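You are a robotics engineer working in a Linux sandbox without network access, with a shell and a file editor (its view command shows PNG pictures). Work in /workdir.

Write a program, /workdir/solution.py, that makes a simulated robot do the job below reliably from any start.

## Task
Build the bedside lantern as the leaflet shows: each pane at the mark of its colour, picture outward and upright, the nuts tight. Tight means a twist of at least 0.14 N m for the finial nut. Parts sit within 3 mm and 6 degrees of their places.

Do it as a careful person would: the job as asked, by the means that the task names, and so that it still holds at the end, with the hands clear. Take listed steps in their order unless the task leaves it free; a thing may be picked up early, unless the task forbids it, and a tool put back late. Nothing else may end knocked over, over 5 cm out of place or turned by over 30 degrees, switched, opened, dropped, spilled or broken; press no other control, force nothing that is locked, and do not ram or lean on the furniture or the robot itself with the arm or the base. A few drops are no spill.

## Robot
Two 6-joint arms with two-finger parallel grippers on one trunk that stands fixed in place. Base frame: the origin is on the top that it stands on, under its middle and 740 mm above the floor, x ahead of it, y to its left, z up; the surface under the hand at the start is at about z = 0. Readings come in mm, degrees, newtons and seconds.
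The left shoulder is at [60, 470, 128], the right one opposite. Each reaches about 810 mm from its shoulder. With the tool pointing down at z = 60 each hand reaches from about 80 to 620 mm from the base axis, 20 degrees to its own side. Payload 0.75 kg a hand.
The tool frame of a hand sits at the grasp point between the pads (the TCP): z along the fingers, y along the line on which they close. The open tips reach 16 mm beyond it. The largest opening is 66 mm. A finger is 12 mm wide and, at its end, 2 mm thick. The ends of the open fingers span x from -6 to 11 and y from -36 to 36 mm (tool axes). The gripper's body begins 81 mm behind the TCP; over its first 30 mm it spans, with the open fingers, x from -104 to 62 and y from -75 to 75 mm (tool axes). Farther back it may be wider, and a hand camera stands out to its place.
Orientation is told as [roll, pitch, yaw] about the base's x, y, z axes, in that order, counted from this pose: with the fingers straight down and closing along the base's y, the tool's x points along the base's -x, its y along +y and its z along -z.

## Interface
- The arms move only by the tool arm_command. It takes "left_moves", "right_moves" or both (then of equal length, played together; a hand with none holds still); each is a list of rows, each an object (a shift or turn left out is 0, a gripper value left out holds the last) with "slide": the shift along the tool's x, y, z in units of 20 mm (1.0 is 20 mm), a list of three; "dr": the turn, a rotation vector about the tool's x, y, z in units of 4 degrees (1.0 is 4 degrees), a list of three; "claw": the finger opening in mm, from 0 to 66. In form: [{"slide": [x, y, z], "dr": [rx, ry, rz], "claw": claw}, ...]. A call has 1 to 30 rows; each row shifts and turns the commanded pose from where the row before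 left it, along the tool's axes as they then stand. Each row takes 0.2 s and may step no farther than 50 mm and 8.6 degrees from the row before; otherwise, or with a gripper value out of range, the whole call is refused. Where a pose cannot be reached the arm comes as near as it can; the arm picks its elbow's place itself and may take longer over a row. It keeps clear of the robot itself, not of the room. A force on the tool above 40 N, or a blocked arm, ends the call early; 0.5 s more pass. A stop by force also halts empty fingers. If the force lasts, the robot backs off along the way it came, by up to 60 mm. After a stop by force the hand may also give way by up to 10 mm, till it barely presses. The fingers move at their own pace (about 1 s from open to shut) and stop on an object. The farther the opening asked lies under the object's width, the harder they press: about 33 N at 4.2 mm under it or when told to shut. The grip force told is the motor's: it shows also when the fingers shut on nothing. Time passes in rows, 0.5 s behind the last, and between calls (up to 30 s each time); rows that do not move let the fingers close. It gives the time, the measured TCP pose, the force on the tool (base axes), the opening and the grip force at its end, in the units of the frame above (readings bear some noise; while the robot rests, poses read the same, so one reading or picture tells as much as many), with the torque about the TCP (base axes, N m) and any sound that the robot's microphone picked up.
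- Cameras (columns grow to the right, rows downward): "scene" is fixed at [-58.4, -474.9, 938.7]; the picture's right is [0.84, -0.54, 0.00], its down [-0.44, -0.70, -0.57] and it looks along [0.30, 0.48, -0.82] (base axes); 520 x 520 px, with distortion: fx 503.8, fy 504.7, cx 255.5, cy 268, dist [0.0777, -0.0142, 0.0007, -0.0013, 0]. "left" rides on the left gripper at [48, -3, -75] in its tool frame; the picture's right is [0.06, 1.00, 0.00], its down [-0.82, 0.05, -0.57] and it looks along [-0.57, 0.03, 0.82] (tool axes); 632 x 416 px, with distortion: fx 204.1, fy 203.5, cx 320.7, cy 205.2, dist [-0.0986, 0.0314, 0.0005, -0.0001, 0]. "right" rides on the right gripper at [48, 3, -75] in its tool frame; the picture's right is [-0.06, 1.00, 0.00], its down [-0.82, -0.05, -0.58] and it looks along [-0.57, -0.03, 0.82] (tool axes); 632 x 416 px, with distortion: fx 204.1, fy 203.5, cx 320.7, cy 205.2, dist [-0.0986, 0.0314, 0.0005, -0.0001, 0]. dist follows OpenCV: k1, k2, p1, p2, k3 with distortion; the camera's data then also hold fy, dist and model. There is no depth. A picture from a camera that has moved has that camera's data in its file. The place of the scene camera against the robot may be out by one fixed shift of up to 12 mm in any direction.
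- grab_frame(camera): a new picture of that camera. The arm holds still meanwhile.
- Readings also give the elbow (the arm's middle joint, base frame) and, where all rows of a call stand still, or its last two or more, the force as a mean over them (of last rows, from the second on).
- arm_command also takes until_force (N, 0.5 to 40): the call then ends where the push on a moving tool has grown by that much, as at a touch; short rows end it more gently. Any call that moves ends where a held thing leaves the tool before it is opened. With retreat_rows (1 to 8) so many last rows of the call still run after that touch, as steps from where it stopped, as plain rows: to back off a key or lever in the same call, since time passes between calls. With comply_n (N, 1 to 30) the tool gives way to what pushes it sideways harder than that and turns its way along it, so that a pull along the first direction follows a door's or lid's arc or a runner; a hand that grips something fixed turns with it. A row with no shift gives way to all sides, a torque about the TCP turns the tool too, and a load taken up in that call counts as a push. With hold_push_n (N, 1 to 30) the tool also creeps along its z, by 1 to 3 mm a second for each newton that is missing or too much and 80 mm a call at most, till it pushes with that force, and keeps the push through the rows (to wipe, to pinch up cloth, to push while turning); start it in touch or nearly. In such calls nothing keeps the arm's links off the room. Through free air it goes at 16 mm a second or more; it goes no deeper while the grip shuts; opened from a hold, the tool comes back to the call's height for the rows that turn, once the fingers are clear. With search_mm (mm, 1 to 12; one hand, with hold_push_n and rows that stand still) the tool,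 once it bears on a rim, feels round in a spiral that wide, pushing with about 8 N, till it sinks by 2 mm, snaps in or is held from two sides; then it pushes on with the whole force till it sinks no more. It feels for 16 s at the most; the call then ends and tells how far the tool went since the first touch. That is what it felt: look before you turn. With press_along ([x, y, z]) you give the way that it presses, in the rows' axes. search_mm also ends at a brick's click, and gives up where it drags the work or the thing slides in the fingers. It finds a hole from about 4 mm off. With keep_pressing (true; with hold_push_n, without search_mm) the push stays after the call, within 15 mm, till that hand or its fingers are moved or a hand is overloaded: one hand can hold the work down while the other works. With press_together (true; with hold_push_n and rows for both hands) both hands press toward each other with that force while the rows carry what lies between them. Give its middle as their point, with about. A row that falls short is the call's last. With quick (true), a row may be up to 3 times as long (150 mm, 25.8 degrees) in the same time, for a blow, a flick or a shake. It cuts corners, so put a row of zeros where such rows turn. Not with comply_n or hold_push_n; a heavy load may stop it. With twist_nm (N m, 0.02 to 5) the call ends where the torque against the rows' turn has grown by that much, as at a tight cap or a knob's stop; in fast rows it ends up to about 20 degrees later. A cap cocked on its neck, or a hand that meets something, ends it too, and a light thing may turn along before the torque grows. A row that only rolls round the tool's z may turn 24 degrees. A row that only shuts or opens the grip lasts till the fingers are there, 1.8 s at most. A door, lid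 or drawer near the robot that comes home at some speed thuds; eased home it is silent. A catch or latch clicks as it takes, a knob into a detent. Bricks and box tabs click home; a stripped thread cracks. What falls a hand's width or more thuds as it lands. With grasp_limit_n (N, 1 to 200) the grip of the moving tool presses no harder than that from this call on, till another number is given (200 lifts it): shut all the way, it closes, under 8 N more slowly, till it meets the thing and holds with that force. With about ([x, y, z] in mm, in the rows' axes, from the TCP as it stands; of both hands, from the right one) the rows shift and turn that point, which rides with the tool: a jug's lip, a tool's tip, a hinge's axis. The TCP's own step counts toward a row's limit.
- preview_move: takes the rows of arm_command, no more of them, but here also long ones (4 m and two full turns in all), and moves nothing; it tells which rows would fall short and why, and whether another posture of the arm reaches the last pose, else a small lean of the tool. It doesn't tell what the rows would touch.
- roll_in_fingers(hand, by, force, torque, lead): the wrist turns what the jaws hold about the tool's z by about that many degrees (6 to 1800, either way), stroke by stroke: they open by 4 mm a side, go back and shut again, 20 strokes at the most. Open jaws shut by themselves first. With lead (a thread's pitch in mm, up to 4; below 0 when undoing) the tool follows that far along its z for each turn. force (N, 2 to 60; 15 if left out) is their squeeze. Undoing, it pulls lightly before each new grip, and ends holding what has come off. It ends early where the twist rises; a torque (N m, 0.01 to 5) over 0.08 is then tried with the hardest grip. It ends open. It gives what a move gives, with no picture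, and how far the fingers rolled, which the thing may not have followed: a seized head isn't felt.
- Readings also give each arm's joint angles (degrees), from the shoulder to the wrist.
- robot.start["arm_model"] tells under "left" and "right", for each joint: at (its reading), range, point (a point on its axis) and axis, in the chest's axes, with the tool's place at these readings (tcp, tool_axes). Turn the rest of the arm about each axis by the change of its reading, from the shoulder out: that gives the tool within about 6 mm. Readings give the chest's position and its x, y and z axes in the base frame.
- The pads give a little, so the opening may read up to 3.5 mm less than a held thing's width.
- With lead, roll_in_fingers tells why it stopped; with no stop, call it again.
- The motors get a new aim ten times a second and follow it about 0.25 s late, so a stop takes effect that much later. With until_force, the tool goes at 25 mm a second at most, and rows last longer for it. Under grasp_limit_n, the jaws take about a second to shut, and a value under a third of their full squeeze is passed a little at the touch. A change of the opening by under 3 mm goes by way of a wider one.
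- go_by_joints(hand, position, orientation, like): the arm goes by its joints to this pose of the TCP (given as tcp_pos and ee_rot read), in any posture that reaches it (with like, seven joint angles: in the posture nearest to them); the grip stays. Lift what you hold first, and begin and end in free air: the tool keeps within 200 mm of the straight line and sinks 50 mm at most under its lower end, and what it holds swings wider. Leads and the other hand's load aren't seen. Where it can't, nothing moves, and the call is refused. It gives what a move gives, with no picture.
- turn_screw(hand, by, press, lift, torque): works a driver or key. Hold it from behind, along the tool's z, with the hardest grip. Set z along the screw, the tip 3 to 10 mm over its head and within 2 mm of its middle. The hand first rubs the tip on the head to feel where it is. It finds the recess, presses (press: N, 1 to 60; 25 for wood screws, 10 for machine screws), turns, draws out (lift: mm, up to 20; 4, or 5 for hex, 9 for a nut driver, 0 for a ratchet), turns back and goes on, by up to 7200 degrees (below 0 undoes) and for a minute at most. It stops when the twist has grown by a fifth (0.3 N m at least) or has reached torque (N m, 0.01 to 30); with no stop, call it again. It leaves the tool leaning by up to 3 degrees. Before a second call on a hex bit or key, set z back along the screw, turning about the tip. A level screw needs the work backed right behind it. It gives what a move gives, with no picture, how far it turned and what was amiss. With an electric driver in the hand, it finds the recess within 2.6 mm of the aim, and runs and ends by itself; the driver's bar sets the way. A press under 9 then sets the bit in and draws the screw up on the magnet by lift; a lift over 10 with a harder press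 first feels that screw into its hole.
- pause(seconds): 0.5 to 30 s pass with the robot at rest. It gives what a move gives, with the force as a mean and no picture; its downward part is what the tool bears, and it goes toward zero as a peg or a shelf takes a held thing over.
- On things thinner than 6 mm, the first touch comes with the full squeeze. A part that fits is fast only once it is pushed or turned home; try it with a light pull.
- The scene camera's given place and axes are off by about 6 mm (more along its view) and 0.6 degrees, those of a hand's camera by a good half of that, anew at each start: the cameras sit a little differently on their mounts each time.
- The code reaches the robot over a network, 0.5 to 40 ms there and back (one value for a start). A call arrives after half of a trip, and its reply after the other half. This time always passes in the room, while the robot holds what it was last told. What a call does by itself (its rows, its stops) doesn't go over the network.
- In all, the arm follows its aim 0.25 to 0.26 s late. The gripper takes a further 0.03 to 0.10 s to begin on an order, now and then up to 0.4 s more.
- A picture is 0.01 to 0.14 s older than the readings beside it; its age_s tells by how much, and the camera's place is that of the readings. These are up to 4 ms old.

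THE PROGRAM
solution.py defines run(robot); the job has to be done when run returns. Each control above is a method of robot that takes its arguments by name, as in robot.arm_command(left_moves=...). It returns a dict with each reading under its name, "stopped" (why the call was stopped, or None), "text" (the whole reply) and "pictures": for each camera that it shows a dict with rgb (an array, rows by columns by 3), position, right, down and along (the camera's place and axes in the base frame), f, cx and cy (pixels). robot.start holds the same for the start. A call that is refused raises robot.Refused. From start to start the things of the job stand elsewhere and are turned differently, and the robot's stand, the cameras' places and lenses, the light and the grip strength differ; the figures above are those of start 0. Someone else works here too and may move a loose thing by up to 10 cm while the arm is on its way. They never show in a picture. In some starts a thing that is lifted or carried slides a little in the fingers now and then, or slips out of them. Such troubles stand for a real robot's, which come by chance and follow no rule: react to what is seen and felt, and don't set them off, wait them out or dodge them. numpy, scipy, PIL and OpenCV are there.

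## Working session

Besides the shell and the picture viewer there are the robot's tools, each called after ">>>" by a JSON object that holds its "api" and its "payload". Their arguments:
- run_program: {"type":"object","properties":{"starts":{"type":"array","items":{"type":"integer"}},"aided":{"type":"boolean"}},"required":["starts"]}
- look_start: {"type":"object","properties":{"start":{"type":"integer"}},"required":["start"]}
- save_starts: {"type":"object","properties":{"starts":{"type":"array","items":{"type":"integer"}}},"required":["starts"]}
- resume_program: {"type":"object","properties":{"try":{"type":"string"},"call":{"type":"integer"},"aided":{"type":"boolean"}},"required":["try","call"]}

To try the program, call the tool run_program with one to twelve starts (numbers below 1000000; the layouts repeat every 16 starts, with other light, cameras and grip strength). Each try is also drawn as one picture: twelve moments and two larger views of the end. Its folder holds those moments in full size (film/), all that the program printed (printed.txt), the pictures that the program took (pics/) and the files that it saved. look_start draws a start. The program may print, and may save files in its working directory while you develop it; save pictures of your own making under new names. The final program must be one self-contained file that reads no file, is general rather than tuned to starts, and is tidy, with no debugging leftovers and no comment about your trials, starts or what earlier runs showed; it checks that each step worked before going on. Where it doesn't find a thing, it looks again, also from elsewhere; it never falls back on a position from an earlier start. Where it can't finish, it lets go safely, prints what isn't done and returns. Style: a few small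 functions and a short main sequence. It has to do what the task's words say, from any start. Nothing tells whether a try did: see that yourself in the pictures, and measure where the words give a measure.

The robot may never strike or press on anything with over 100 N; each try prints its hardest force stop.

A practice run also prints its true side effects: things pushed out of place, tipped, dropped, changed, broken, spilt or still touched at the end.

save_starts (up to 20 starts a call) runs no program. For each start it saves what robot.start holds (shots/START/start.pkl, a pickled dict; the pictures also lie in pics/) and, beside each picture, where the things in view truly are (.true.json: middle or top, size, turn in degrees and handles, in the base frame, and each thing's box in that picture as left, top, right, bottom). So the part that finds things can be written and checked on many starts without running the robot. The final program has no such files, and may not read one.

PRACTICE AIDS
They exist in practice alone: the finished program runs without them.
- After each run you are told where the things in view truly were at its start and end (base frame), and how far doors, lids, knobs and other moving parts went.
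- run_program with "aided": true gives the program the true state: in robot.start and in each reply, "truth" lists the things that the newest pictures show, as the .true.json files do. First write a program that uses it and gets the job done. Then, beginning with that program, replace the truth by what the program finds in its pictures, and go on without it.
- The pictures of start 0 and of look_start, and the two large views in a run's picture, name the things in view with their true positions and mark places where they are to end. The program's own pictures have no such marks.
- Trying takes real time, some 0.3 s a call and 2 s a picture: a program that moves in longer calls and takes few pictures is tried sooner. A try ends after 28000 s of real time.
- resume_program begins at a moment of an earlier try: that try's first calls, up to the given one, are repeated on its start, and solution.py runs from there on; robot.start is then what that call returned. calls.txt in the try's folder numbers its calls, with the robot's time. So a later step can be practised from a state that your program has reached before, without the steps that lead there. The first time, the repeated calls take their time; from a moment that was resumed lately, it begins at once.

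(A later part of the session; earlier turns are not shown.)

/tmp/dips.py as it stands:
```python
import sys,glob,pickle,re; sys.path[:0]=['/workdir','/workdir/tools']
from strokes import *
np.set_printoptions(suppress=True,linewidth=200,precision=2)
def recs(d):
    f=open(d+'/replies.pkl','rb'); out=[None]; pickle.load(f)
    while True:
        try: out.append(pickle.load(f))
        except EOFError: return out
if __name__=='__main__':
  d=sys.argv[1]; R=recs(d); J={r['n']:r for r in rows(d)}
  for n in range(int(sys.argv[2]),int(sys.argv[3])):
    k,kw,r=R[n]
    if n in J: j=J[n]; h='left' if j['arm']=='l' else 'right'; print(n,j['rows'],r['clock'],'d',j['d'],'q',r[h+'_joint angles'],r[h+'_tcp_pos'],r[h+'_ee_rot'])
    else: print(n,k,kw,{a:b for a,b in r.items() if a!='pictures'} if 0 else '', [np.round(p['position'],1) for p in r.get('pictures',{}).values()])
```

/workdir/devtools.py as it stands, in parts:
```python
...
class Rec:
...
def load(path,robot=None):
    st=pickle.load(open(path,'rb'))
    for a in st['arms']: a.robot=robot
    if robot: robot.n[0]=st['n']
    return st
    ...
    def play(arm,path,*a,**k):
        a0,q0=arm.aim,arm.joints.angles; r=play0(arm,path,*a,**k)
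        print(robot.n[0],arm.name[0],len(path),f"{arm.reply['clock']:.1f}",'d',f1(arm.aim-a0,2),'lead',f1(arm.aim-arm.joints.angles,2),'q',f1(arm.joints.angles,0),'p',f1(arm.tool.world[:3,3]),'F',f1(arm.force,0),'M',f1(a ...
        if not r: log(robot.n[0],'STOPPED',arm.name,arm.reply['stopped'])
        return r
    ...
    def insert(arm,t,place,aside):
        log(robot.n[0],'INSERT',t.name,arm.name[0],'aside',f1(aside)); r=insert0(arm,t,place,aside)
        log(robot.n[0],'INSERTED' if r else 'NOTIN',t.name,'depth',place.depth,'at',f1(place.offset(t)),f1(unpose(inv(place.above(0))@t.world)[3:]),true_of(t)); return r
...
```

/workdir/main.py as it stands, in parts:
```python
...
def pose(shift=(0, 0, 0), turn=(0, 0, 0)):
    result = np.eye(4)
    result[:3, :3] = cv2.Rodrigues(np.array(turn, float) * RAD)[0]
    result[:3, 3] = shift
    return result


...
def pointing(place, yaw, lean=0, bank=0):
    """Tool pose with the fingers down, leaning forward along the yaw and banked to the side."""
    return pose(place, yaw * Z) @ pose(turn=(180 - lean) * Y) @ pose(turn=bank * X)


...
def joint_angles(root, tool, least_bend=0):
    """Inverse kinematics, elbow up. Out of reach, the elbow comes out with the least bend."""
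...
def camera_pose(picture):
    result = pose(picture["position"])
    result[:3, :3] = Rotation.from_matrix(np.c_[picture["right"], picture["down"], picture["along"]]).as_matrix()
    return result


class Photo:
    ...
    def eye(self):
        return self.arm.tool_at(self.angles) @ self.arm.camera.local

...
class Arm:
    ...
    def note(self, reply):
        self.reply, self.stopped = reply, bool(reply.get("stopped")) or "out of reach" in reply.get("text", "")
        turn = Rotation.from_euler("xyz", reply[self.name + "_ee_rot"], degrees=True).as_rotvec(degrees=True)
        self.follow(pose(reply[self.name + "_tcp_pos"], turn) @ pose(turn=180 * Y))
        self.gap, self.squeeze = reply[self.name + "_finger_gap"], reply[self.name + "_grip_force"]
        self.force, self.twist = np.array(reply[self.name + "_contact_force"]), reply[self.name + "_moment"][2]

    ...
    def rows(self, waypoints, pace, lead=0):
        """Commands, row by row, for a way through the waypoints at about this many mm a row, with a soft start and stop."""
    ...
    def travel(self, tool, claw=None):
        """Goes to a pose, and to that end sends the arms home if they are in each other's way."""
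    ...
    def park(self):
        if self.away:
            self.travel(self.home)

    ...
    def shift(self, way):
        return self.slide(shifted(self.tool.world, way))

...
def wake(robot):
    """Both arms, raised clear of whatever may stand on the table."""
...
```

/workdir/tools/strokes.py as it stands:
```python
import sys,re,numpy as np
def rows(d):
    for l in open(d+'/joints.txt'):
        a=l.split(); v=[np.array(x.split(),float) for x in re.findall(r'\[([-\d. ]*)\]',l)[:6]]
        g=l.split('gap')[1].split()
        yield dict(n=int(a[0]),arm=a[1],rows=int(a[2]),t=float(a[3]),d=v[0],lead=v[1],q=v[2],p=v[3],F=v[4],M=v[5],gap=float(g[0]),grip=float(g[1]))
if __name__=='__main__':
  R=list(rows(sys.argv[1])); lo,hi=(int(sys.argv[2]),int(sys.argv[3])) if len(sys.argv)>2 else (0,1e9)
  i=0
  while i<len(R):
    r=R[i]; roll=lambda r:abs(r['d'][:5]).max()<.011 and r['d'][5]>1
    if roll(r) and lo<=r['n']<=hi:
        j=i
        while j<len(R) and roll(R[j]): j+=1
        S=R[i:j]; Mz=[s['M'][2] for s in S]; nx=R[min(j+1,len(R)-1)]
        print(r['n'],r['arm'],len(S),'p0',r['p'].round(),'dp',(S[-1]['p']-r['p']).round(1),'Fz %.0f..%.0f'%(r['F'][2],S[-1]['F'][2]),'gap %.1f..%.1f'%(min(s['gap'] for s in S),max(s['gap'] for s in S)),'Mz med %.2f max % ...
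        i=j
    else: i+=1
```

```bash
cd /workdir; export OMP_NUM_THREADS=1; cat > /tmp/settle.py <<'E'
import sys,glob,pickle,re; sys.path[:0]=['/workdir','/workdir/tools','/tmp']
from dips import recs
from main import *
np.set_printoptions(suppress=True,linewidth=200,precision=2)
def rd(r,h):
    turn=Rotation.from_euler("xyz",r[h+"_ee_rot"],degrees=True).as_rotvec(degrees=True)
    return pose(r[h+"_tcp_pos"],turn)@pose(turn=180*Y)
for d in sorted(glob.glob('runs/043_start*')):
    st=pickle.load(open(d+'/replies.pkl','rb')); R=recs(d)
    mount={h:inv(rd(st,h))@camera_pose(st['pictures'][h]) for h in('left','right')}
    root={h:pose((60,470*s,128)) for h,s in(('left',1),('right',-1))}
    last={}; D=[]
    for n in range(1,len(R)):
        k,kw,r=R[n]
        if k=='arm_command':
            h='left' if 'left_moves' in kw else 'right'; last[h]=(n,len(kw[h+'_moves']),joint_angles(root[h],rd(r,h)))
        elif k=='grab_frame':
            h=kw['camera']
            if h in last and n-last[h][0]<=1:
                q=joint_angles(root[h],camera_pose(r['pictures'][h])@inv(mount[h])); D.append(np.r_[last[h][1],q-last[h][2]])
    D=np.array(D)
    print(d,len(D),'1-2 rows',D[D[:,0]<=2,1:].std(0),'3+',D[D[:,0]>2,1:].std(0))
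    print(R[5][2].keys()) if d.endswith('97') else 0
E
python3 /tmp/settle.py
```

```text
runs/043_start103 302 1-2 rows [0.04 0.07 0.08 0.05 0.08 0.07] 3+ [0.06 0.06 0.07 0.05 0.07 0.08]
runs/043_start106 261 1-2 rows [0.05 0.09 0.15 0.08 0.11 0.06] 3+ [0.06 0.07 0.09 0.09 0.07 0.1 ]
runs/043_start107 298 1-2 rows [0.04 0.08 0.14 0.11 0.13 0.07] 3+ [0.05 0.09 0.15 0.11 0.13 0.09]
runs/043_start108 227 1-2 rows [0.05 0.08 0.14 0.08 0.12 0.08] 3+ [0.07 0.09 0.14 0.09 0.12 0.1 ]
runs/043_start110 244 1-2 rows [0.05 0.07 0.11 0.07 0.09 0.06] 3+ [0.07 0.07 0.1  0.08 0.08 0.09]
runs/043_start111 218 1-2 rows [0.05 0.08 0.14 0.08 0.11 0.08] 3+ [0.06 0.08 0.11 0.08 0.1  0.09]
runs/043_start96 185 1-2 rows [0.05 0.05 0.09 0.05 0.07 0.06] 3+ [0.05 0.06 0.09 0.06 0.06 0.08]
runs/043_start97 367 1-2 rows [0.05 0.06 0.08 0.11 0.09 0.07] 3+ [0.05 0.07 0.1  0.1  0.1  0.09]
dict_keys(['stopped', 'clock', 'left_tcp_pos', 'left_ee_rot', 'left_contact_force', 'left_moment', 'left_finger_gap', 'left_grip_force', 'left_joint angles', 'left_elbow', 'right_tcp_pos', 'right_ee_rot', 'right_contact_force', 'right_moment', 'right_finger_gap', 'right_grip_force', 'right_joint angles', 'right_elbow', 'chest position', 'chest axes', 'pictures'])
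```

```bash
cd /workdir; export OMP_NUM_THREADS=1; cat tools/strokes.py | head -20; cat > /tmp/lagq.py <<'E'
import sys,glob,pickle,re; sys.path[:0]=['/workdir','/workdir/tools','/tmp']
from dips import recs
from main import *
np.set_printoptions(suppress=True,linewidth=200,precision=2)
def rd(r,h):
    turn=Rotation.from_euler("xyz",r[h+"_ee_rot"],degrees=True).as_rotvec(degrees=True)
    return pose(r[h+"_tcp_pos"],turn)@pose(turn=180*Y)
from strokes import rows
root={h:pose((60,470*s,128)) for h,s in(('left',1),('right',-1))}
ALL={}
for d in sorted(glob.glob('runs/043_start*')):
    R=recs(d); J={r['n']:r for r in rows(d)}; S=[]
    for n in J:
        if n-1 in J and n-2 in J and J[n]['arm']==J[n-1]['arm']==J[n-2]['arm']:
            h='left' if J[n]['arm']=='l' else 'right'
            q=[joint_angles(root[h],rd(R[m][2],h)) for m in (n-2,n-1,n)]
            S.append(np.r_[J[n]['rows'],J[n-1]['rows'],J[n]['d'],J[n-1]['d'],q[2]-q[1],q[1]-q[0],np.abs(R[n][2][h+'_contact_force']).max(),np.abs(R[n-1][2][h+'_contact_force']).max(),R[n][2][h+'_finger_gap'],n,h=='left'])
    S=np.array(S); ALL[d]=S
    m=(abs(S[:,[2,4,5,6,7]]).max(1)<0.02)&(abs(S[:,3])>0.05)&(abs(S[:,3])<1)&(S[:,26]<5)&(S[:,27]<5)&(S[:,0]<3)
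    print(d,m.sum(),'dq sd',S[m,14:20].std(0),'slope on previous command',np.array([np.polyfit(S[m,8+j].clip(-1.5,1.5),S[m,14+j],1)[0] for j in range(6)]))
pickle.dump(ALL,open('/tmp/lagq.pkl','wb'))
E
python3 /tmp/lagq.py
```

```text
import sys,re,numpy as np
def rows(d):
    for l in open(d+'/joints.txt'):
        a=l.split(); v=[np.array(x.split(),float) for x in re.findall(r'\[([-\d. ]*)\]',l)[:6]]
        g=l.split('gap')[1].split()
        yield dict(n=int(a[0]),arm=a[1],rows=int(a[2]),t=float(a[3]),d=v[0],lead=v[1],q=v[2],p=v[3],F=v[4],M=v[5],gap=float(g[0]),grip=float(g[1]))
if __name__=='__main__':
  R=list(rows(sys.argv[1])); lo,hi=(int(sys.argv[2]),int(sys.argv[3])) if len(sys.argv)>2 else (0,1e9)
  i=0
  while i<len(R):
    r=R[i]; roll=lambda r:abs(r['d'][:5]).max()<.011 and r['d'][5]>1
    if roll(r) and lo<=r['n']<=hi:
        j=i
        while j<len(R) and roll(R[j]): j+=1
        S=R[i:j]; Mz=[s['M'][2] for s in S]; nx=R[min(j+1,len(R)-1)]
        print(r['n'],r['arm'],len(S),'p0',r['p'].round(),'dp',(S[-1]['p']-r['p']).round(1),'Fz %.0f..%.0f'%(r['F'][2],S[-1]['F'][2]),'gap %.1f..%.1f'%(min(s['gap'] for s in S),max(s['gap'] for s in S)),'Mz med %.2f max %.2f'%(np.median(Mz),max(Mz)),'last',*Mz[-4:],'back',(nx['p']-S[-1]['p']).round())
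        i=j
    else: i+=1
 ** On entry to DLASCL parameter number  4 had an illegal value
 ** On entry to DLASCL parameter number  4 had an illegal value
 ** On entry to DLASCL parameter number  4 had an illegal value
 ** On entry to DLASCL parameter number  4 had an illegal value
 ** On entry to DLASCL parameter number  5 had an illegal value
 ** On entry to DLASCL parameter number  4 had an illegal value
numpy/lib/_polynomial_impl.py:674: RuntimeWarning: invalid value encountered in divide
  lhs /= scale
Traceback (most recent call last):
  File "/tmp/lagq.py", line 20, in <module>
    print(d,m.sum(),'dq sd',S[m,14:20].std(0),'slope on previous command',np.array([np.polyfit(S[m,8+j].clip(-1.5,1.5),S[m,14+j],1)[0] for j in range(6)]))
                                                                                    ~~~~~~~~~~^^^^^^^^^^^^^^^^^^^^^^^^^^^^^^^^^^^^^
numpy.linalg.LinAlgError: SVD did not converge in Linear Least Squares
```

```bash
cd /workdir; export OMP_NUM_THREADS=1; sed -i "s/np.array(\[np.polyfit(S\[m,8+j\].clip(-1.5,1.5),S\[m,14+j\],1)\[0\] for j in range(6)\])/np.array([(c:=S[m,8+j].clip(-1.5,1.5))@S[m,14+j]\/(c@c+1e-6) for j in range(6)])/" /tmp/lagq.py; python3 /tmp/lagq.py
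```

```text
runs/043_start103 42 dq sd [0.04 0.28 0.08 0.16 0.2  0.19] slope on previous command [0.   0.93 2.45 0.25 0.54 0.22]
runs/043_start106 29 dq sd [0.05 0.24 0.16 0.13 0.26 0.13] slope on previous command [0.   0.85 5.83 0.3  0.38 0.56]
runs/043_start107 34 dq sd [0.04 0.24 0.09 0.12 0.2  0.16] slope on previous command [ 0.    0.69 -1.44  0.26  0.31  0.43]
runs/043_start108 31 dq sd [0.04 0.24 0.11 0.12 0.2  0.08] slope on previous command [ 0.    0.68 -1.86  0.3   0.37  0.15]
runs/043_start110 29 dq sd [0.03 0.3  0.15 0.14 0.16 0.17] slope on previous command [0.   0.95 2.29 0.37 0.07 0.44]
runs/043_start111 27 dq sd [0.04 0.33 0.1  0.2  0.18 0.22] slope on previous command [ 0.    1.21 -2.16  0.55  0.42  0.79]
runs/043_start96 25 dq sd [0.04 0.24 0.12 0.11 0.25 0.12] slope on previous command [ 0.    0.77 -1.31  0.29  0.62 -0.01]
runs/043_start97 30 dq sd [0.05 0.21 0.06 0.12 0.16 0.14] slope on previous command [ 0.    0.72 -0.13  0.21  0.29  0.37]
```

```bash
cd /workdir; cp solution.py /tmp/wrapper.py; cat > solution.py <<'E'
import sys; sys.path.insert(0,"/workdir")
from devtools import *
def run(robot):
    arms=wake(robot); out=[]
    for arm,tool in ((arms[0],pointing((200,0,250),-70,10)),(arms[1],pointing((290,40,250),65,20))):
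        arm.other.park(); arm.travel(tool,3)
        arm.shift(-8*Z); arm.shift(-6*Z)
        def rec(tag,cmd):
            out.append((arm.name,tag,np.array(cmd),arm.reply['clock'],arm.aim,arm.joints.angles,arm.force))
        rec('start',np.zeros(6))
        for j,steps in ((4,(0.6,0.3,-0.6,-0.3,1.2,-1.2)),(3,(0.6,0.3,-0.6,-0.3)),(5,(0.6,-0.6)),(1,(0.5,0.5,0.5)),(0,(0.3,-0.3))):
            for s in steps:
                d=np.eye(6)[j]*s; arm.play([arm.aim+d]); rec('step',d)
                for k in range(3): arm.note(robot.pause(seconds=0.5 if k<2 else 1)); rec('pause',0*d)
    pickle.dump(out,open('steps.pkl','wb'))
E
```

```text
(no output)
```

>>> {"api": "run_program", "payload": {"starts": [103,96], "aided": true}}

```text
start 103: the program ran to its end; ended at 166 s after 148 calls; force stops 0; side effects: none; picture: runs/044_start103/film.png
truly, at the start (base frame, mm): lantern base middle [244.0, -11.0, 86.0], turned -78.0 degrees; battery candle middle [305.0, -451.0, 29.0], turned -153.0 degrees; corner post middle [125.0, 140.0, 69.0], turned -90.0 degrees; corner post middle [125.0, 206.0, 69.0], turned -90.0 degrees; corner post middle [125.0, 272.0, 69.0], turned -90.0 degrees; corner post middle [125.0, 338.0, 69.0], turned -90.0 degrees; lantern pane middle [343.0, 305.0, 67.0], turned -90.0 degrees; lantern pane middle [225.0, 170.0, 67.0], turned -90.0 degrees; lantern pane middle [223.0, 305.0, 67.0], turned -90.0 degrees; lantern pane middle [343.0, 170.0, 67.0], turned -90.0 degrees; top frame middle [310.0, -205.0, 25.0], turned -90.0 degrees; lantern roof middle [18.0, -128.0, 22.0], turned -159.0 degrees; finial nut middle [149.0, -351.0, 21.0], turned 11.0 degrees; finial nut middle [254.0, -372.0, 21.0], turned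 -67.0 degrees; finial nut middle [311.0, -335.0, 21.0], turned 90.0 degrees; finial nut middle [506.0, -262.0, 12.0], turned 16.0 degrees
truly, at the end (base frame, mm): lantern base middle [244.0, -11.0, 86.0], turned -78.0 degrees; battery candle middle [305.0, -451.0, 29.0], turned -153.0 degrees; corner post middle [125.0, 140.0, 69.0], turned -90.0 degrees; corner post middle [125.0, 206.0, 69.0], turned -90.0 degrees; corner post middle [125.0, 272.0, 69.0], turned -90.0 degrees; corner post middle [125.0, 338.0, 69.0], turned -90.0 degrees; lantern pane middle [343.0, 305.0, 67.0], turned -90.0 degrees; lantern pane middle [225.0, 170.0, 67.0], turned -90.0 degrees; lantern pane middle [223.0, 305.0, 67.0], turned -90.0 degrees; lantern pane middle [343.0, 170.0, 67.0], turned -90.0 degrees; top frame middle [310.0, -205.0, 25.0], turned -90.0 degrees; lantern roof middle [18.0, -128.0, 22.0], turned -159.0 degrees; finial nut middle [254.0, -372.0, 21.0], turned -67.0 degrees; finial nut middle [311.0, -335.0, 21.0], turned 90.0 degrees; finial nut middle [506.0, -262.0, 12.0], turned 16.0 degrees; lantern project board middle [245.0, 0.0, 11.0], turned -90.0 degrees

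start 96: the program ran to its end; ended at 166 s after 148 calls; force stops 0; side effects: none; picture: runs/044_start96/film.png
truly, at the start (base frame, mm): lantern base middle [273.0, 27.0, 86.0], turned -102.0 degrees; battery candle middle [123.0, -88.0, 29.0], turned -31.0 degrees; corner post middle [225.0, 190.0, 69.0], turned -90.0 degrees; corner post middle [225.0, 256.0, 69.0], turned -90.0 degrees; corner post middle [225.0, 322.0, 69.0], turned -90.0 degrees; corner post middle [225.0, 388.0, 69.0], turned -90.0 degrees; lantern pane middle [443.0, 355.0, 67.0], turned -90.0 degrees; lantern pane middle [325.0, 220.0, 67.0], turned -90.0 degrees; lantern pane middle [323.0, 355.0, 67.0], turned -90.0 degrees; lantern pane middle [443.0, 220.0, 67.0], turned -90.0 degrees; top frame middle [410.0, -155.0, 25.0], turned -90.0 degrees; lantern roof middle [315.0, -412.0, 22.0], turned -30.0 degrees; finial nut middle [210.0, -181.0, 21.0], turned 118.0 degrees; finial nut middle [241.0, -264.0, 21.0], turned 110.0 degrees; finial nut middle [388.0, -286.0, 21.0], turned -164.0 degrees; finial nut middle [456.0, -323.0, 21.0], turned 27.0 degrees
truly, at the end (base frame, mm): lantern base middle [273.0, 27.0, 86.0], turned -102.0 degrees; battery candle middle [123.0, -88.0, 29.0], turned -31.0 degrees; corner post middle [225.0, 190.0, 69.0], turned -90.0 degrees; corner post middle [225.0, 256.0, 69.0], turned -90.0 degrees; corner post middle [225.0, 322.0, 69.0], turned -90.0 degrees; corner post middle [225.0, 388.0, 69.0], turned -90.0 degrees; lantern pane middle [443.0, 355.0, 67.0], turned -90.0 degrees; lantern pane middle [325.0, 220.0, 67.0], turned -90.0 degrees; lantern pane middle [323.0, 355.0, 67.0], turned -90.0 degrees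; lantern pane middle [443.0, 220.0, 67.0], turned -90.0 degrees; top frame middle [410.0, -155.0, 25.0], turned -90.0 degrees; lantern roof middle [315.0, -412.0, 22.0], turned -30.0 degrees; finial nut middle [210.0, -181.0, 21.0], turned 118.0 degrees; finial nut middle [241.0, -264.0, 21.0], turned 110.0 degrees; finial nut middle [388.0, -286.0, 21.0], turned -164.0 degrees; finial nut middle [456.0, -323.0, 21.0], turned 27.0 degrees
```

```bash
cd /workdir; cat > /tmp/st.py <<'E'
import pickle,sys,numpy as np
np.set_printoptions(suppress=True,linewidth=200,precision=2)
for d in sys.argv[1:]:
    O=pickle.load(open(d+'/steps.pkl','rb')); print(d)
    for i,o in enumerate(O):
        if o[1]=='start': print(o[0],'lead',o[4]-o[5])
        if o[1]=='step':
            j=abs(o[2]).argmax(); q0=O[i-1][5]; Q=np.array([O[i+k][5]-q0 for k in range(4)])
            print(' j',j+1,'%5.2f'%o[2][j],'resp',Q[:,j],'lead after %.2f'%(o[4]-O[i+3][5])[j],'others',Q[-1]*(np.arange(6)!=j))
E
python3 /tmp/st.py runs/044_start103 runs/044_start96
```

```text
runs/044_start103
left lead [-0.15 -1.6  -0.27  0.2  -0.07  0.01]
 j 5  0.60 resp [0.25 0.24 0.25 0.24] lead after 0.29 others [ 0.01 -0.19  0.26  0.08  0.    0.  ]
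 j 5  0.30 resp [0.44 0.44 0.47 0.5 ] lead after 0.09 others [ 0.   -0.01 -0.09 -0.03  0.    0.  ]
 j 5 -0.60 resp [ 0.01  0.09  0.01 -0.05] lead after -0.45 others [-0.01 -0.08 -0.06  0.01 -0.   -0.01]
 j 5 -0.30 resp [-0.54 -0.54 -0.54 -0.51] lead after -0.24 others [-0.02  0.02 -0.1   0.14 -0.   -0.02]
 j 5  1.20 resp [0.89 0.9  0.92 0.95] lead after 0.01 others [-0.05 -0.08  0.04  0.07  0.   -0.15]
 j 5 -1.20 resp [-1.1  -1.09 -1.09 -1.08] lead after -0.10 others [ 0.01 -0.05  0.03 -0.03 -0.    0.01]
 j 4  0.60 resp [0.22 0.22 0.22 0.22] lead after 0.34 others [-0.03 -0.15  0.27  0.   -0.31 -0.04]
 j 4  0.30 resp [0.59 0.59 0.59 0.6 ] lead after 0.04 others [ 0.01 -0.05 -0.    0.    0.09 -0.01]
 j 4 -0.60 resp [-0.23 -0.23 -0.23 -0.24] lead after -0.32 others [-0.03 -0.06  0.12 -0.   -0.18  0.27]
 j 4 -0.30 resp [-0.59 -0.59 -0.59 -0.59] lead after -0.03 others [-0.01  0.04 -0.2  -0.    0.33 -0.08]
 j 6  0.60 resp [0.39 0.38 0.43 0.43] lead after 0.21 others [ 0.03 -0.09  0.08 -0.08  0.    0.  ]
 j 6 -0.60 resp [-0.43 -0.43 -0.43 -0.43] lead after 0.04 others [-0.04  0.06 -0.18  0.08  0.12 -0.  ]
 j 2  0.50 resp [-0.01 -0.05 -0.05 -0.02] lead after -0.44 others [ 0.01 -0.    0.05  0.02 -0.03 -0.09]
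 j 2  0.50 resp [0.33 0.35 0.34 0.43] lead after -0.37 others [-0.01  0.   -0.14 -0.01 -0.09 -0.01]
 j 2  0.50 resp [0.56 0.6  0.63 0.65] lead after -0.53 others [0.01 0.   0.05 0.15 0.11 0.  ]
 j 1  0.30 resp [0.06 0.09 0.09 0.1 ] lead after 0.16 others [ 0.    0.1  -0.04 -0.02  0.04  0.1 ]
 j 1 -0.30 resp [ 0.    0.   -0.02 -0.02] lead after -0.12 others [-0.    0.1  -0.12  0.01  0.13 -0.12]
right lead [ 0.11 -2.07  0.2   0.13 -0.64 -0.04]
 j 5  0.60 resp [-0.09 -0.08 -0.08 -0.06] lead after 0.02 others [-0.02 -0.23  0.39  0.21 -0.   -0.05]
 j 5  0.30 resp [-0.01  0.01  0.    0.12] lead after 0.20 others [ 0.08 -0.18  0.37 -0.22  0.    0.1 ]
 j 5 -0.60 resp [-0.08 -0.02  0.02  0.02] lead after -0.42 others [-0.01 -0.   -0.32  0.1   0.   -0.02]
 j 5 -0.30 resp [-0.02 -0.33 -0.31 -0.27] lead after -0.45 others [-0.01 -0.12 -0.11 -0.1  -0.    0.  ]
 j 5  1.20 resp [0.5  0.47 0.45 0.45] lead after 0.30 others [ 0.03 -0.21  0.55  0.2   0.    0.01]
 j 5 -1.20 resp [-0.55 -0.7  -0.63 -0.73] lead after -0.17 others [-0.01 -0.13  0.06 -0.21 -0.    0.02]
 j 4  0.60 resp [0.74 0.74 0.73 0.73] lead after 0.02 others [ 0.03  0.14 -0.44  0.    0.19 -0.17]
 j 4  0.30 resp [0.1  0.1  0.1  0.21] lead after 0.11 others [-0.03 -0.12  0.21  0.   -0.19 -0.06]
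 j 4 -0.60 resp [-0.11 -0.11 -0.1  -0.11] lead after -0.38 others [ 0.   -0.11  0.14 -0.   -0.24  0.02]
 j 4 -0.30 resp [-0.58 -0.57 -0.57 -0.57] lead after -0.11 others [ 0.    0.02  0.03 -0.   -0.04 -0.01]
 j 6  0.60 resp [0.47 0.48 0.48 0.53] lead after 0.20 others [ 0.06 -0.09 -0.24 -0.1   0.33  0.  ]
 j 6 -0.60 resp [-0.42 -0.43 -0.43 -0.43] lead after 0.03 others [-0.05  0.05  0.08  0.06 -0.33 -0.  ]
 j 2  0.50 resp [-0.01 -0.05  0.04 -0.  ] lead after -0.59 others [ 0.   -0.    0.09  0.    0.01  0.  ]
 j 2  0.50 resp [0.42 0.43 0.48 0.5 ] lead after -0.59 others [-0.01  0.   -0.2   0.01  0.29 -0.01]
 j 2  0.50 resp [0.16 0.24 0.25 0.29] lead after -0.38 others [ 0.02  0.    0.32 -0.1  -0.11  0.04]
 j 1  0.30 resp [0.13 0.16 0.17 0.21] lead after 0.12 others [ 0.    0.08 -0.02 -0.04 -0.25  0.11]
 j 1 -0.30 resp [ 0.01  0.01 -0.01 -0.01] lead after -0.17 others [-0.    0.13 -0.31  0.01  0.27 -0.01]
runs/044_start96
left lead [-0.   -1.87 -0.19  0.02 -0.29  0.05]
 j 5  0.60 resp [-0.2  -0.19 -0.35  0.32] lead after -0.01 others [ 0.13 -0.56  0.65 -0.05  0.    0.13]
 j 5  0.30 resp [0.03 0.09 0.03 0.11] lead after 0.18 others [-0.01 -0.02 -0.19  0.01  0.   -0.  ]
 j 5 -0.60 resp [ 0.04 -0.04  0.01 -0.05] lead after -0.37 others [ 0.01 -0.1  -0.14  0.12 -0.    0.01]
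 j 5 -0.30 resp [-0.51 -0.48 -0.48 -0.45] lead after -0.21 others [ 0.02 -0.04 -0.02 -0.17 -0.    0.02]
 j 5  1.20 resp [0.91 0.92 0.93 0.94] lead after 0.05 others [-0.02 -0.02 -0.01  0.05  0.   -0.02]
 j 5 -1.20 resp [-0.73 -0.69 -0.67 -0.77] lead after -0.38 others [-0.01 -0.08  0.06  0.15 -0.   -0.01]
 j 4  0.60 resp [0.22 0.33 0.33 0.33] lead after 0.19 others [-0.01 -0.05  0.01  0.   -0.34 -0.02]
 j 4  0.30 resp [0.3  0.3  0.3  0.31] lead after 0.18 others [-0.01 -0.03 -0.04  0.   -0.01 -0.02]
 j 4 -0.60 resp [0.01 0.01 0.01 0.02] lead after -0.43 others [-0.09 -0.03 -0.05  0.    0.08 -0.08]
 j 4 -0.30 resp [-0.61 -0.61 -0.61 -0.61] lead after -0.12 others [ 0.06  0.01 -0.06 -0.    0.01  0.08]
 j 6  0.60 resp [0.32 0.32 0.28 0.28] lead after 0.27 others [-0.02 -0.05  0.03 -0.15  0.    0.  ]
 j 6 -0.60 resp [0. 0. 0. 0.] lead after -0.33 others [ 0.   -0.03  0.06 -0.   -0.03  0.  ]
 j 2  0.50 resp [0.02 0.01 0.   0.09] lead after -0.45 others [ 0.02  0.   -0.07 -0.05 -0.02 -0.28]
 j 2  0.50 resp [0.41 0.41 0.42 0.42] lead after -0.37 others [-0.04  0.    0.09  0.08 -0.1  -0.05]
 j 2  0.50 resp [0.34 0.34 0.33 0.43] lead after -0.30 others [-0.01  0.   -0.   -0.02 -0.02 -0.01]
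 j 1  0.30 resp [0.15 0.14 0.14 0.15] lead after 0.11 others [ 0.   -0.01  0.15 -0.01 -0.14  0.05]
 j 1 -0.30 resp [0.   0.   0.   0.02] lead after -0.21 others [ 0.    0.09 -0.04 -0.03  0.04  0.12]
right lead [-0.   -2.11  0.29  0.06 -0.68 -0.12]
 j 5  0.60 resp [-0.19 -0.2   0.02  0.03] lead after -0.11 others [-0.   -0.33  0.5  -0.03  0.    0.09]
 j 5  0.30 resp [ 0.06 -0.13 -0.11 -0.08] lead after 0.28 others [-0.03 -0.14  0.12  0.04 -0.   -0.13]
 j 5 -0.60 resp [ 0.14 -0.13 -0.1  -0.08] lead after -0.24 others [ 0.03 -0.09  0.07 -0.11 -0.    0.04]
 j 5 -0.30 resp [-0.02  0.15  0.05  0.1 ] lead after -0.65 others [ 0.   -0.01 -0.19  0.1   0.   -0.01]
 j 5  1.20 resp [0.56 0.56 0.39 0.43] lead after 0.12 others [ 0.03 -0.18  0.25 -0.    0.    0.03]
 j 5 -1.20 resp [-0.77 -0.76 -0.76 -0.91] lead after -0.17 others [-0.01 -0.01 -0.08 -0.02 -0.   -0.01]
 j 4  0.60 resp [0.67 0.78 0.78 0.78] lead after -0.10 others [-0.02 -0.06  0.    0.   -0.06 -0.31]
 j 4  0.30 resp [-0.   -0.   -0.04 -0.03] lead after 0.24 others [-0.    0.02 -0.16 -0.    0.13  0.1 ]
 j 4 -0.60 resp [0.11 0.03 0.04 0.03] lead after -0.40 others [-0.09  0.   -0.18  0.    0.07 -0.09]
 j 4 -0.30 resp [-0.49 -0.6  -0.56 -0.57] lead after -0.13 others [-0.02 -0.06 -0.01 -0.   -0.02 -0.03]
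 j 6  0.60 resp [0.47 0.47 0.47 0.47] lead after 0.33 others [-0.01 -0.04  0.16 -0.08 -0.31  0.  ]
 j 6 -0.60 resp [-0.27 -0.33 -0.33 -0.35] lead after 0.08 others [ 0.02  0.06 -0.3  -0.06  0.53 -0.  ]
 j 2  0.50 resp [ 0.01 -0.01 -0.01 -0.03] lead after -0.74 others [-0.05 -0.    0.18  0.12 -0.25 -0.06]
 j 2  0.50 resp [0.28 0.26 0.35 0.3 ] lead after -0.55 others [ 0.03  0.   -0.03 -0.11  0.03  0.05]
 j 2  0.50 resp [0.46 0.55 0.57 0.58] lead after -0.63 others [ 0.    0.   -0.04  0.11 -0.05 -0.01]
 j 1  0.30 resp [0.21 0.25 0.25 0.26] lead after 0.15 others [ 0.    0.06  0.01 -0.02  0.33  0.06]
 j 1 -0.30 resp [ 0.01  0.01  0.   -0.02] lead after -0.13 others [-0.    0.13 -0.03 -0.2  -0.29  0.01]
```

```bash
cd /workdir; cat > solution.py <<'E'
import sys; sys.path.insert(0,"/workdir")
from devtools import *
def run(robot):
    arms=wake(robot); out=[]
    for arm,tool in ((arms[0],pointing((200,0,250),-70,10)),(arms[1],pointing((290,40,250),65,20))):
        arm.other.park(); arm.travel(tool,3)
        arm.shift(-8*Z); arm.shift(-6*Z)
        def rec(tag,cmd):
            out.append((arm.name,tag,np.array(cmd),arm.reply['clock'],arm.aim,np.delete(arm.reply[arm.name+'_joint angles'],2),arm.force,arm.joints.angles))
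        rec('start',np.zeros(6)); E=np.eye(6)
        def go(tag,*ds):
            a=arm.aim; arm.play([a+d for d in ds]); rec(tag,arm.aim-a)
        for k in range(3): go('zero',0*E[0])
        for s in (0.6,0.3,0.3,-0.6,-0.3,-0.3):
            go('step',s*E[4]); go('zero',0*E[0]); go('zero3',0*E[0],0*E[0],0*E[0]); go('dither',3*E[5],0*E[0])
        for k in range(14): go('fine',0.1*E[4])
        for k in range(14): go('fine',-0.1*E[4])
        for k in range(10): go('fine',0.1*E[3])
        for k in range(12): go('fine',0.1*E[1])
    pickle.dump(out,open('steps.pkl','wb'))
E
cat > /tmp/st.py <<'E'
import pickle,sys,numpy as np
np.set_printoptions(suppress=True,linewidth=200,precision=2)
for d in sys.argv[1:]:
    O=pickle.load(open(d+'/steps.pkl','rb')); print(d)
    for i,o in enumerate(O):
        if o[1]=='start': print(o[0]); q0=o[5]; a0=o[4]; continue
        print(o[1].ljust(6),' '.join('%4.1f'%x for x in o[4]-a0).replace(' 0.0','   .').replace('-0.0','   .'),'|',' '.join('%4.1f'%x for x in o[5]-q0).replace(' 0.0','   .').replace('-0.0','   .'),'|',o[6].round().astype(int))
E
```

```text
(no output)
```

>>> {"api": "run_program", "payload": {"starts": [103], "aided": true}}

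```text
start 103: the program ran to its end; ended at 140 s after 166 calls; force stops 0; side effects: none; picture: runs/045_start103/film.png
truly, at the start (base frame, mm): lantern base middle [244.0, -11.0, 86.0], turned -78.0 degrees; battery candle middle [305.0, -451.0, 29.0], turned -153.0 degrees; corner post middle [125.0, 140.0, 69.0], turned -90.0 degrees; corner post middle [125.0, 206.0, 69.0], turned -90.0 degrees; corner post middle [125.0, 272.0, 69.0], turned -90.0 degrees; corner post middle [125.0, 338.0, 69.0], turned -90.0 degrees; lantern pane middle [343.0, 305.0, 67.0], turned -90.0 degrees; lantern pane middle [225.0, 170.0, 67.0], turned -90.0 degrees; lantern pane middle [223.0, 305.0, 67.0], turned -90.0 degrees; lantern pane middle [343.0, 170.0, 67.0], turned -90.0 degrees; top frame middle [310.0, -205.0, 25.0], turned -90.0 degrees; lantern roof middle [18.0, -128.0, 22.0], turned -159.0 degrees; finial nut middle [149.0, -351.0, 21.0], turned 11.0 degrees; finial nut middle [254.0, -372.0, 21.0], turned -67.0 degrees; finial nut middle [311.0, -335.0, 21.0], turned 90.0 degrees; finial nut middle [506.0, -262.0, 12.0], turned 16.0 degrees
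truly, at the end (base frame, mm): lantern base middle [244.0, -11.0, 86.0], turned -78.0 degrees; battery candle middle [305.0, -451.0, 29.0], turned -153.0 degrees; corner post middle [125.0, 140.0, 69.0], turned -90.0 degrees; corner post middle [125.0, 206.0, 69.0], turned -90.0 degrees; corner post middle [125.0, 272.0, 69.0], turned -90.0 degrees; corner post middle [125.0, 338.0, 69.0], turned -90.0 degrees; lantern pane middle [343.0, 305.0, 67.0], turned -90.0 degrees; lantern pane middle [225.0, 170.0, 67.0], turned -90.0 degrees; lantern pane middle [223.0, 305.0, 67.0], turned -90.0 degrees; lantern pane middle [343.0, 170.0, 67.0], turned -90.0 degrees; top frame middle [310.0, -205.0, 25.0], turned -90.0 degrees; lantern roof middle [18.0, -128.0, 22.0], turned -159.0 degrees; finial nut middle [254.0, -372.0, 21.0], turned -67.0 degrees; finial nut middle [311.0, -335.0, 21.0], turned 90.0 degrees; finial nut middle [506.0, -262.0, 12.0], turned 16.0 degrees; lantern project board middle [245.0, 0.0, 11.0], turned -90.0 degrees
```

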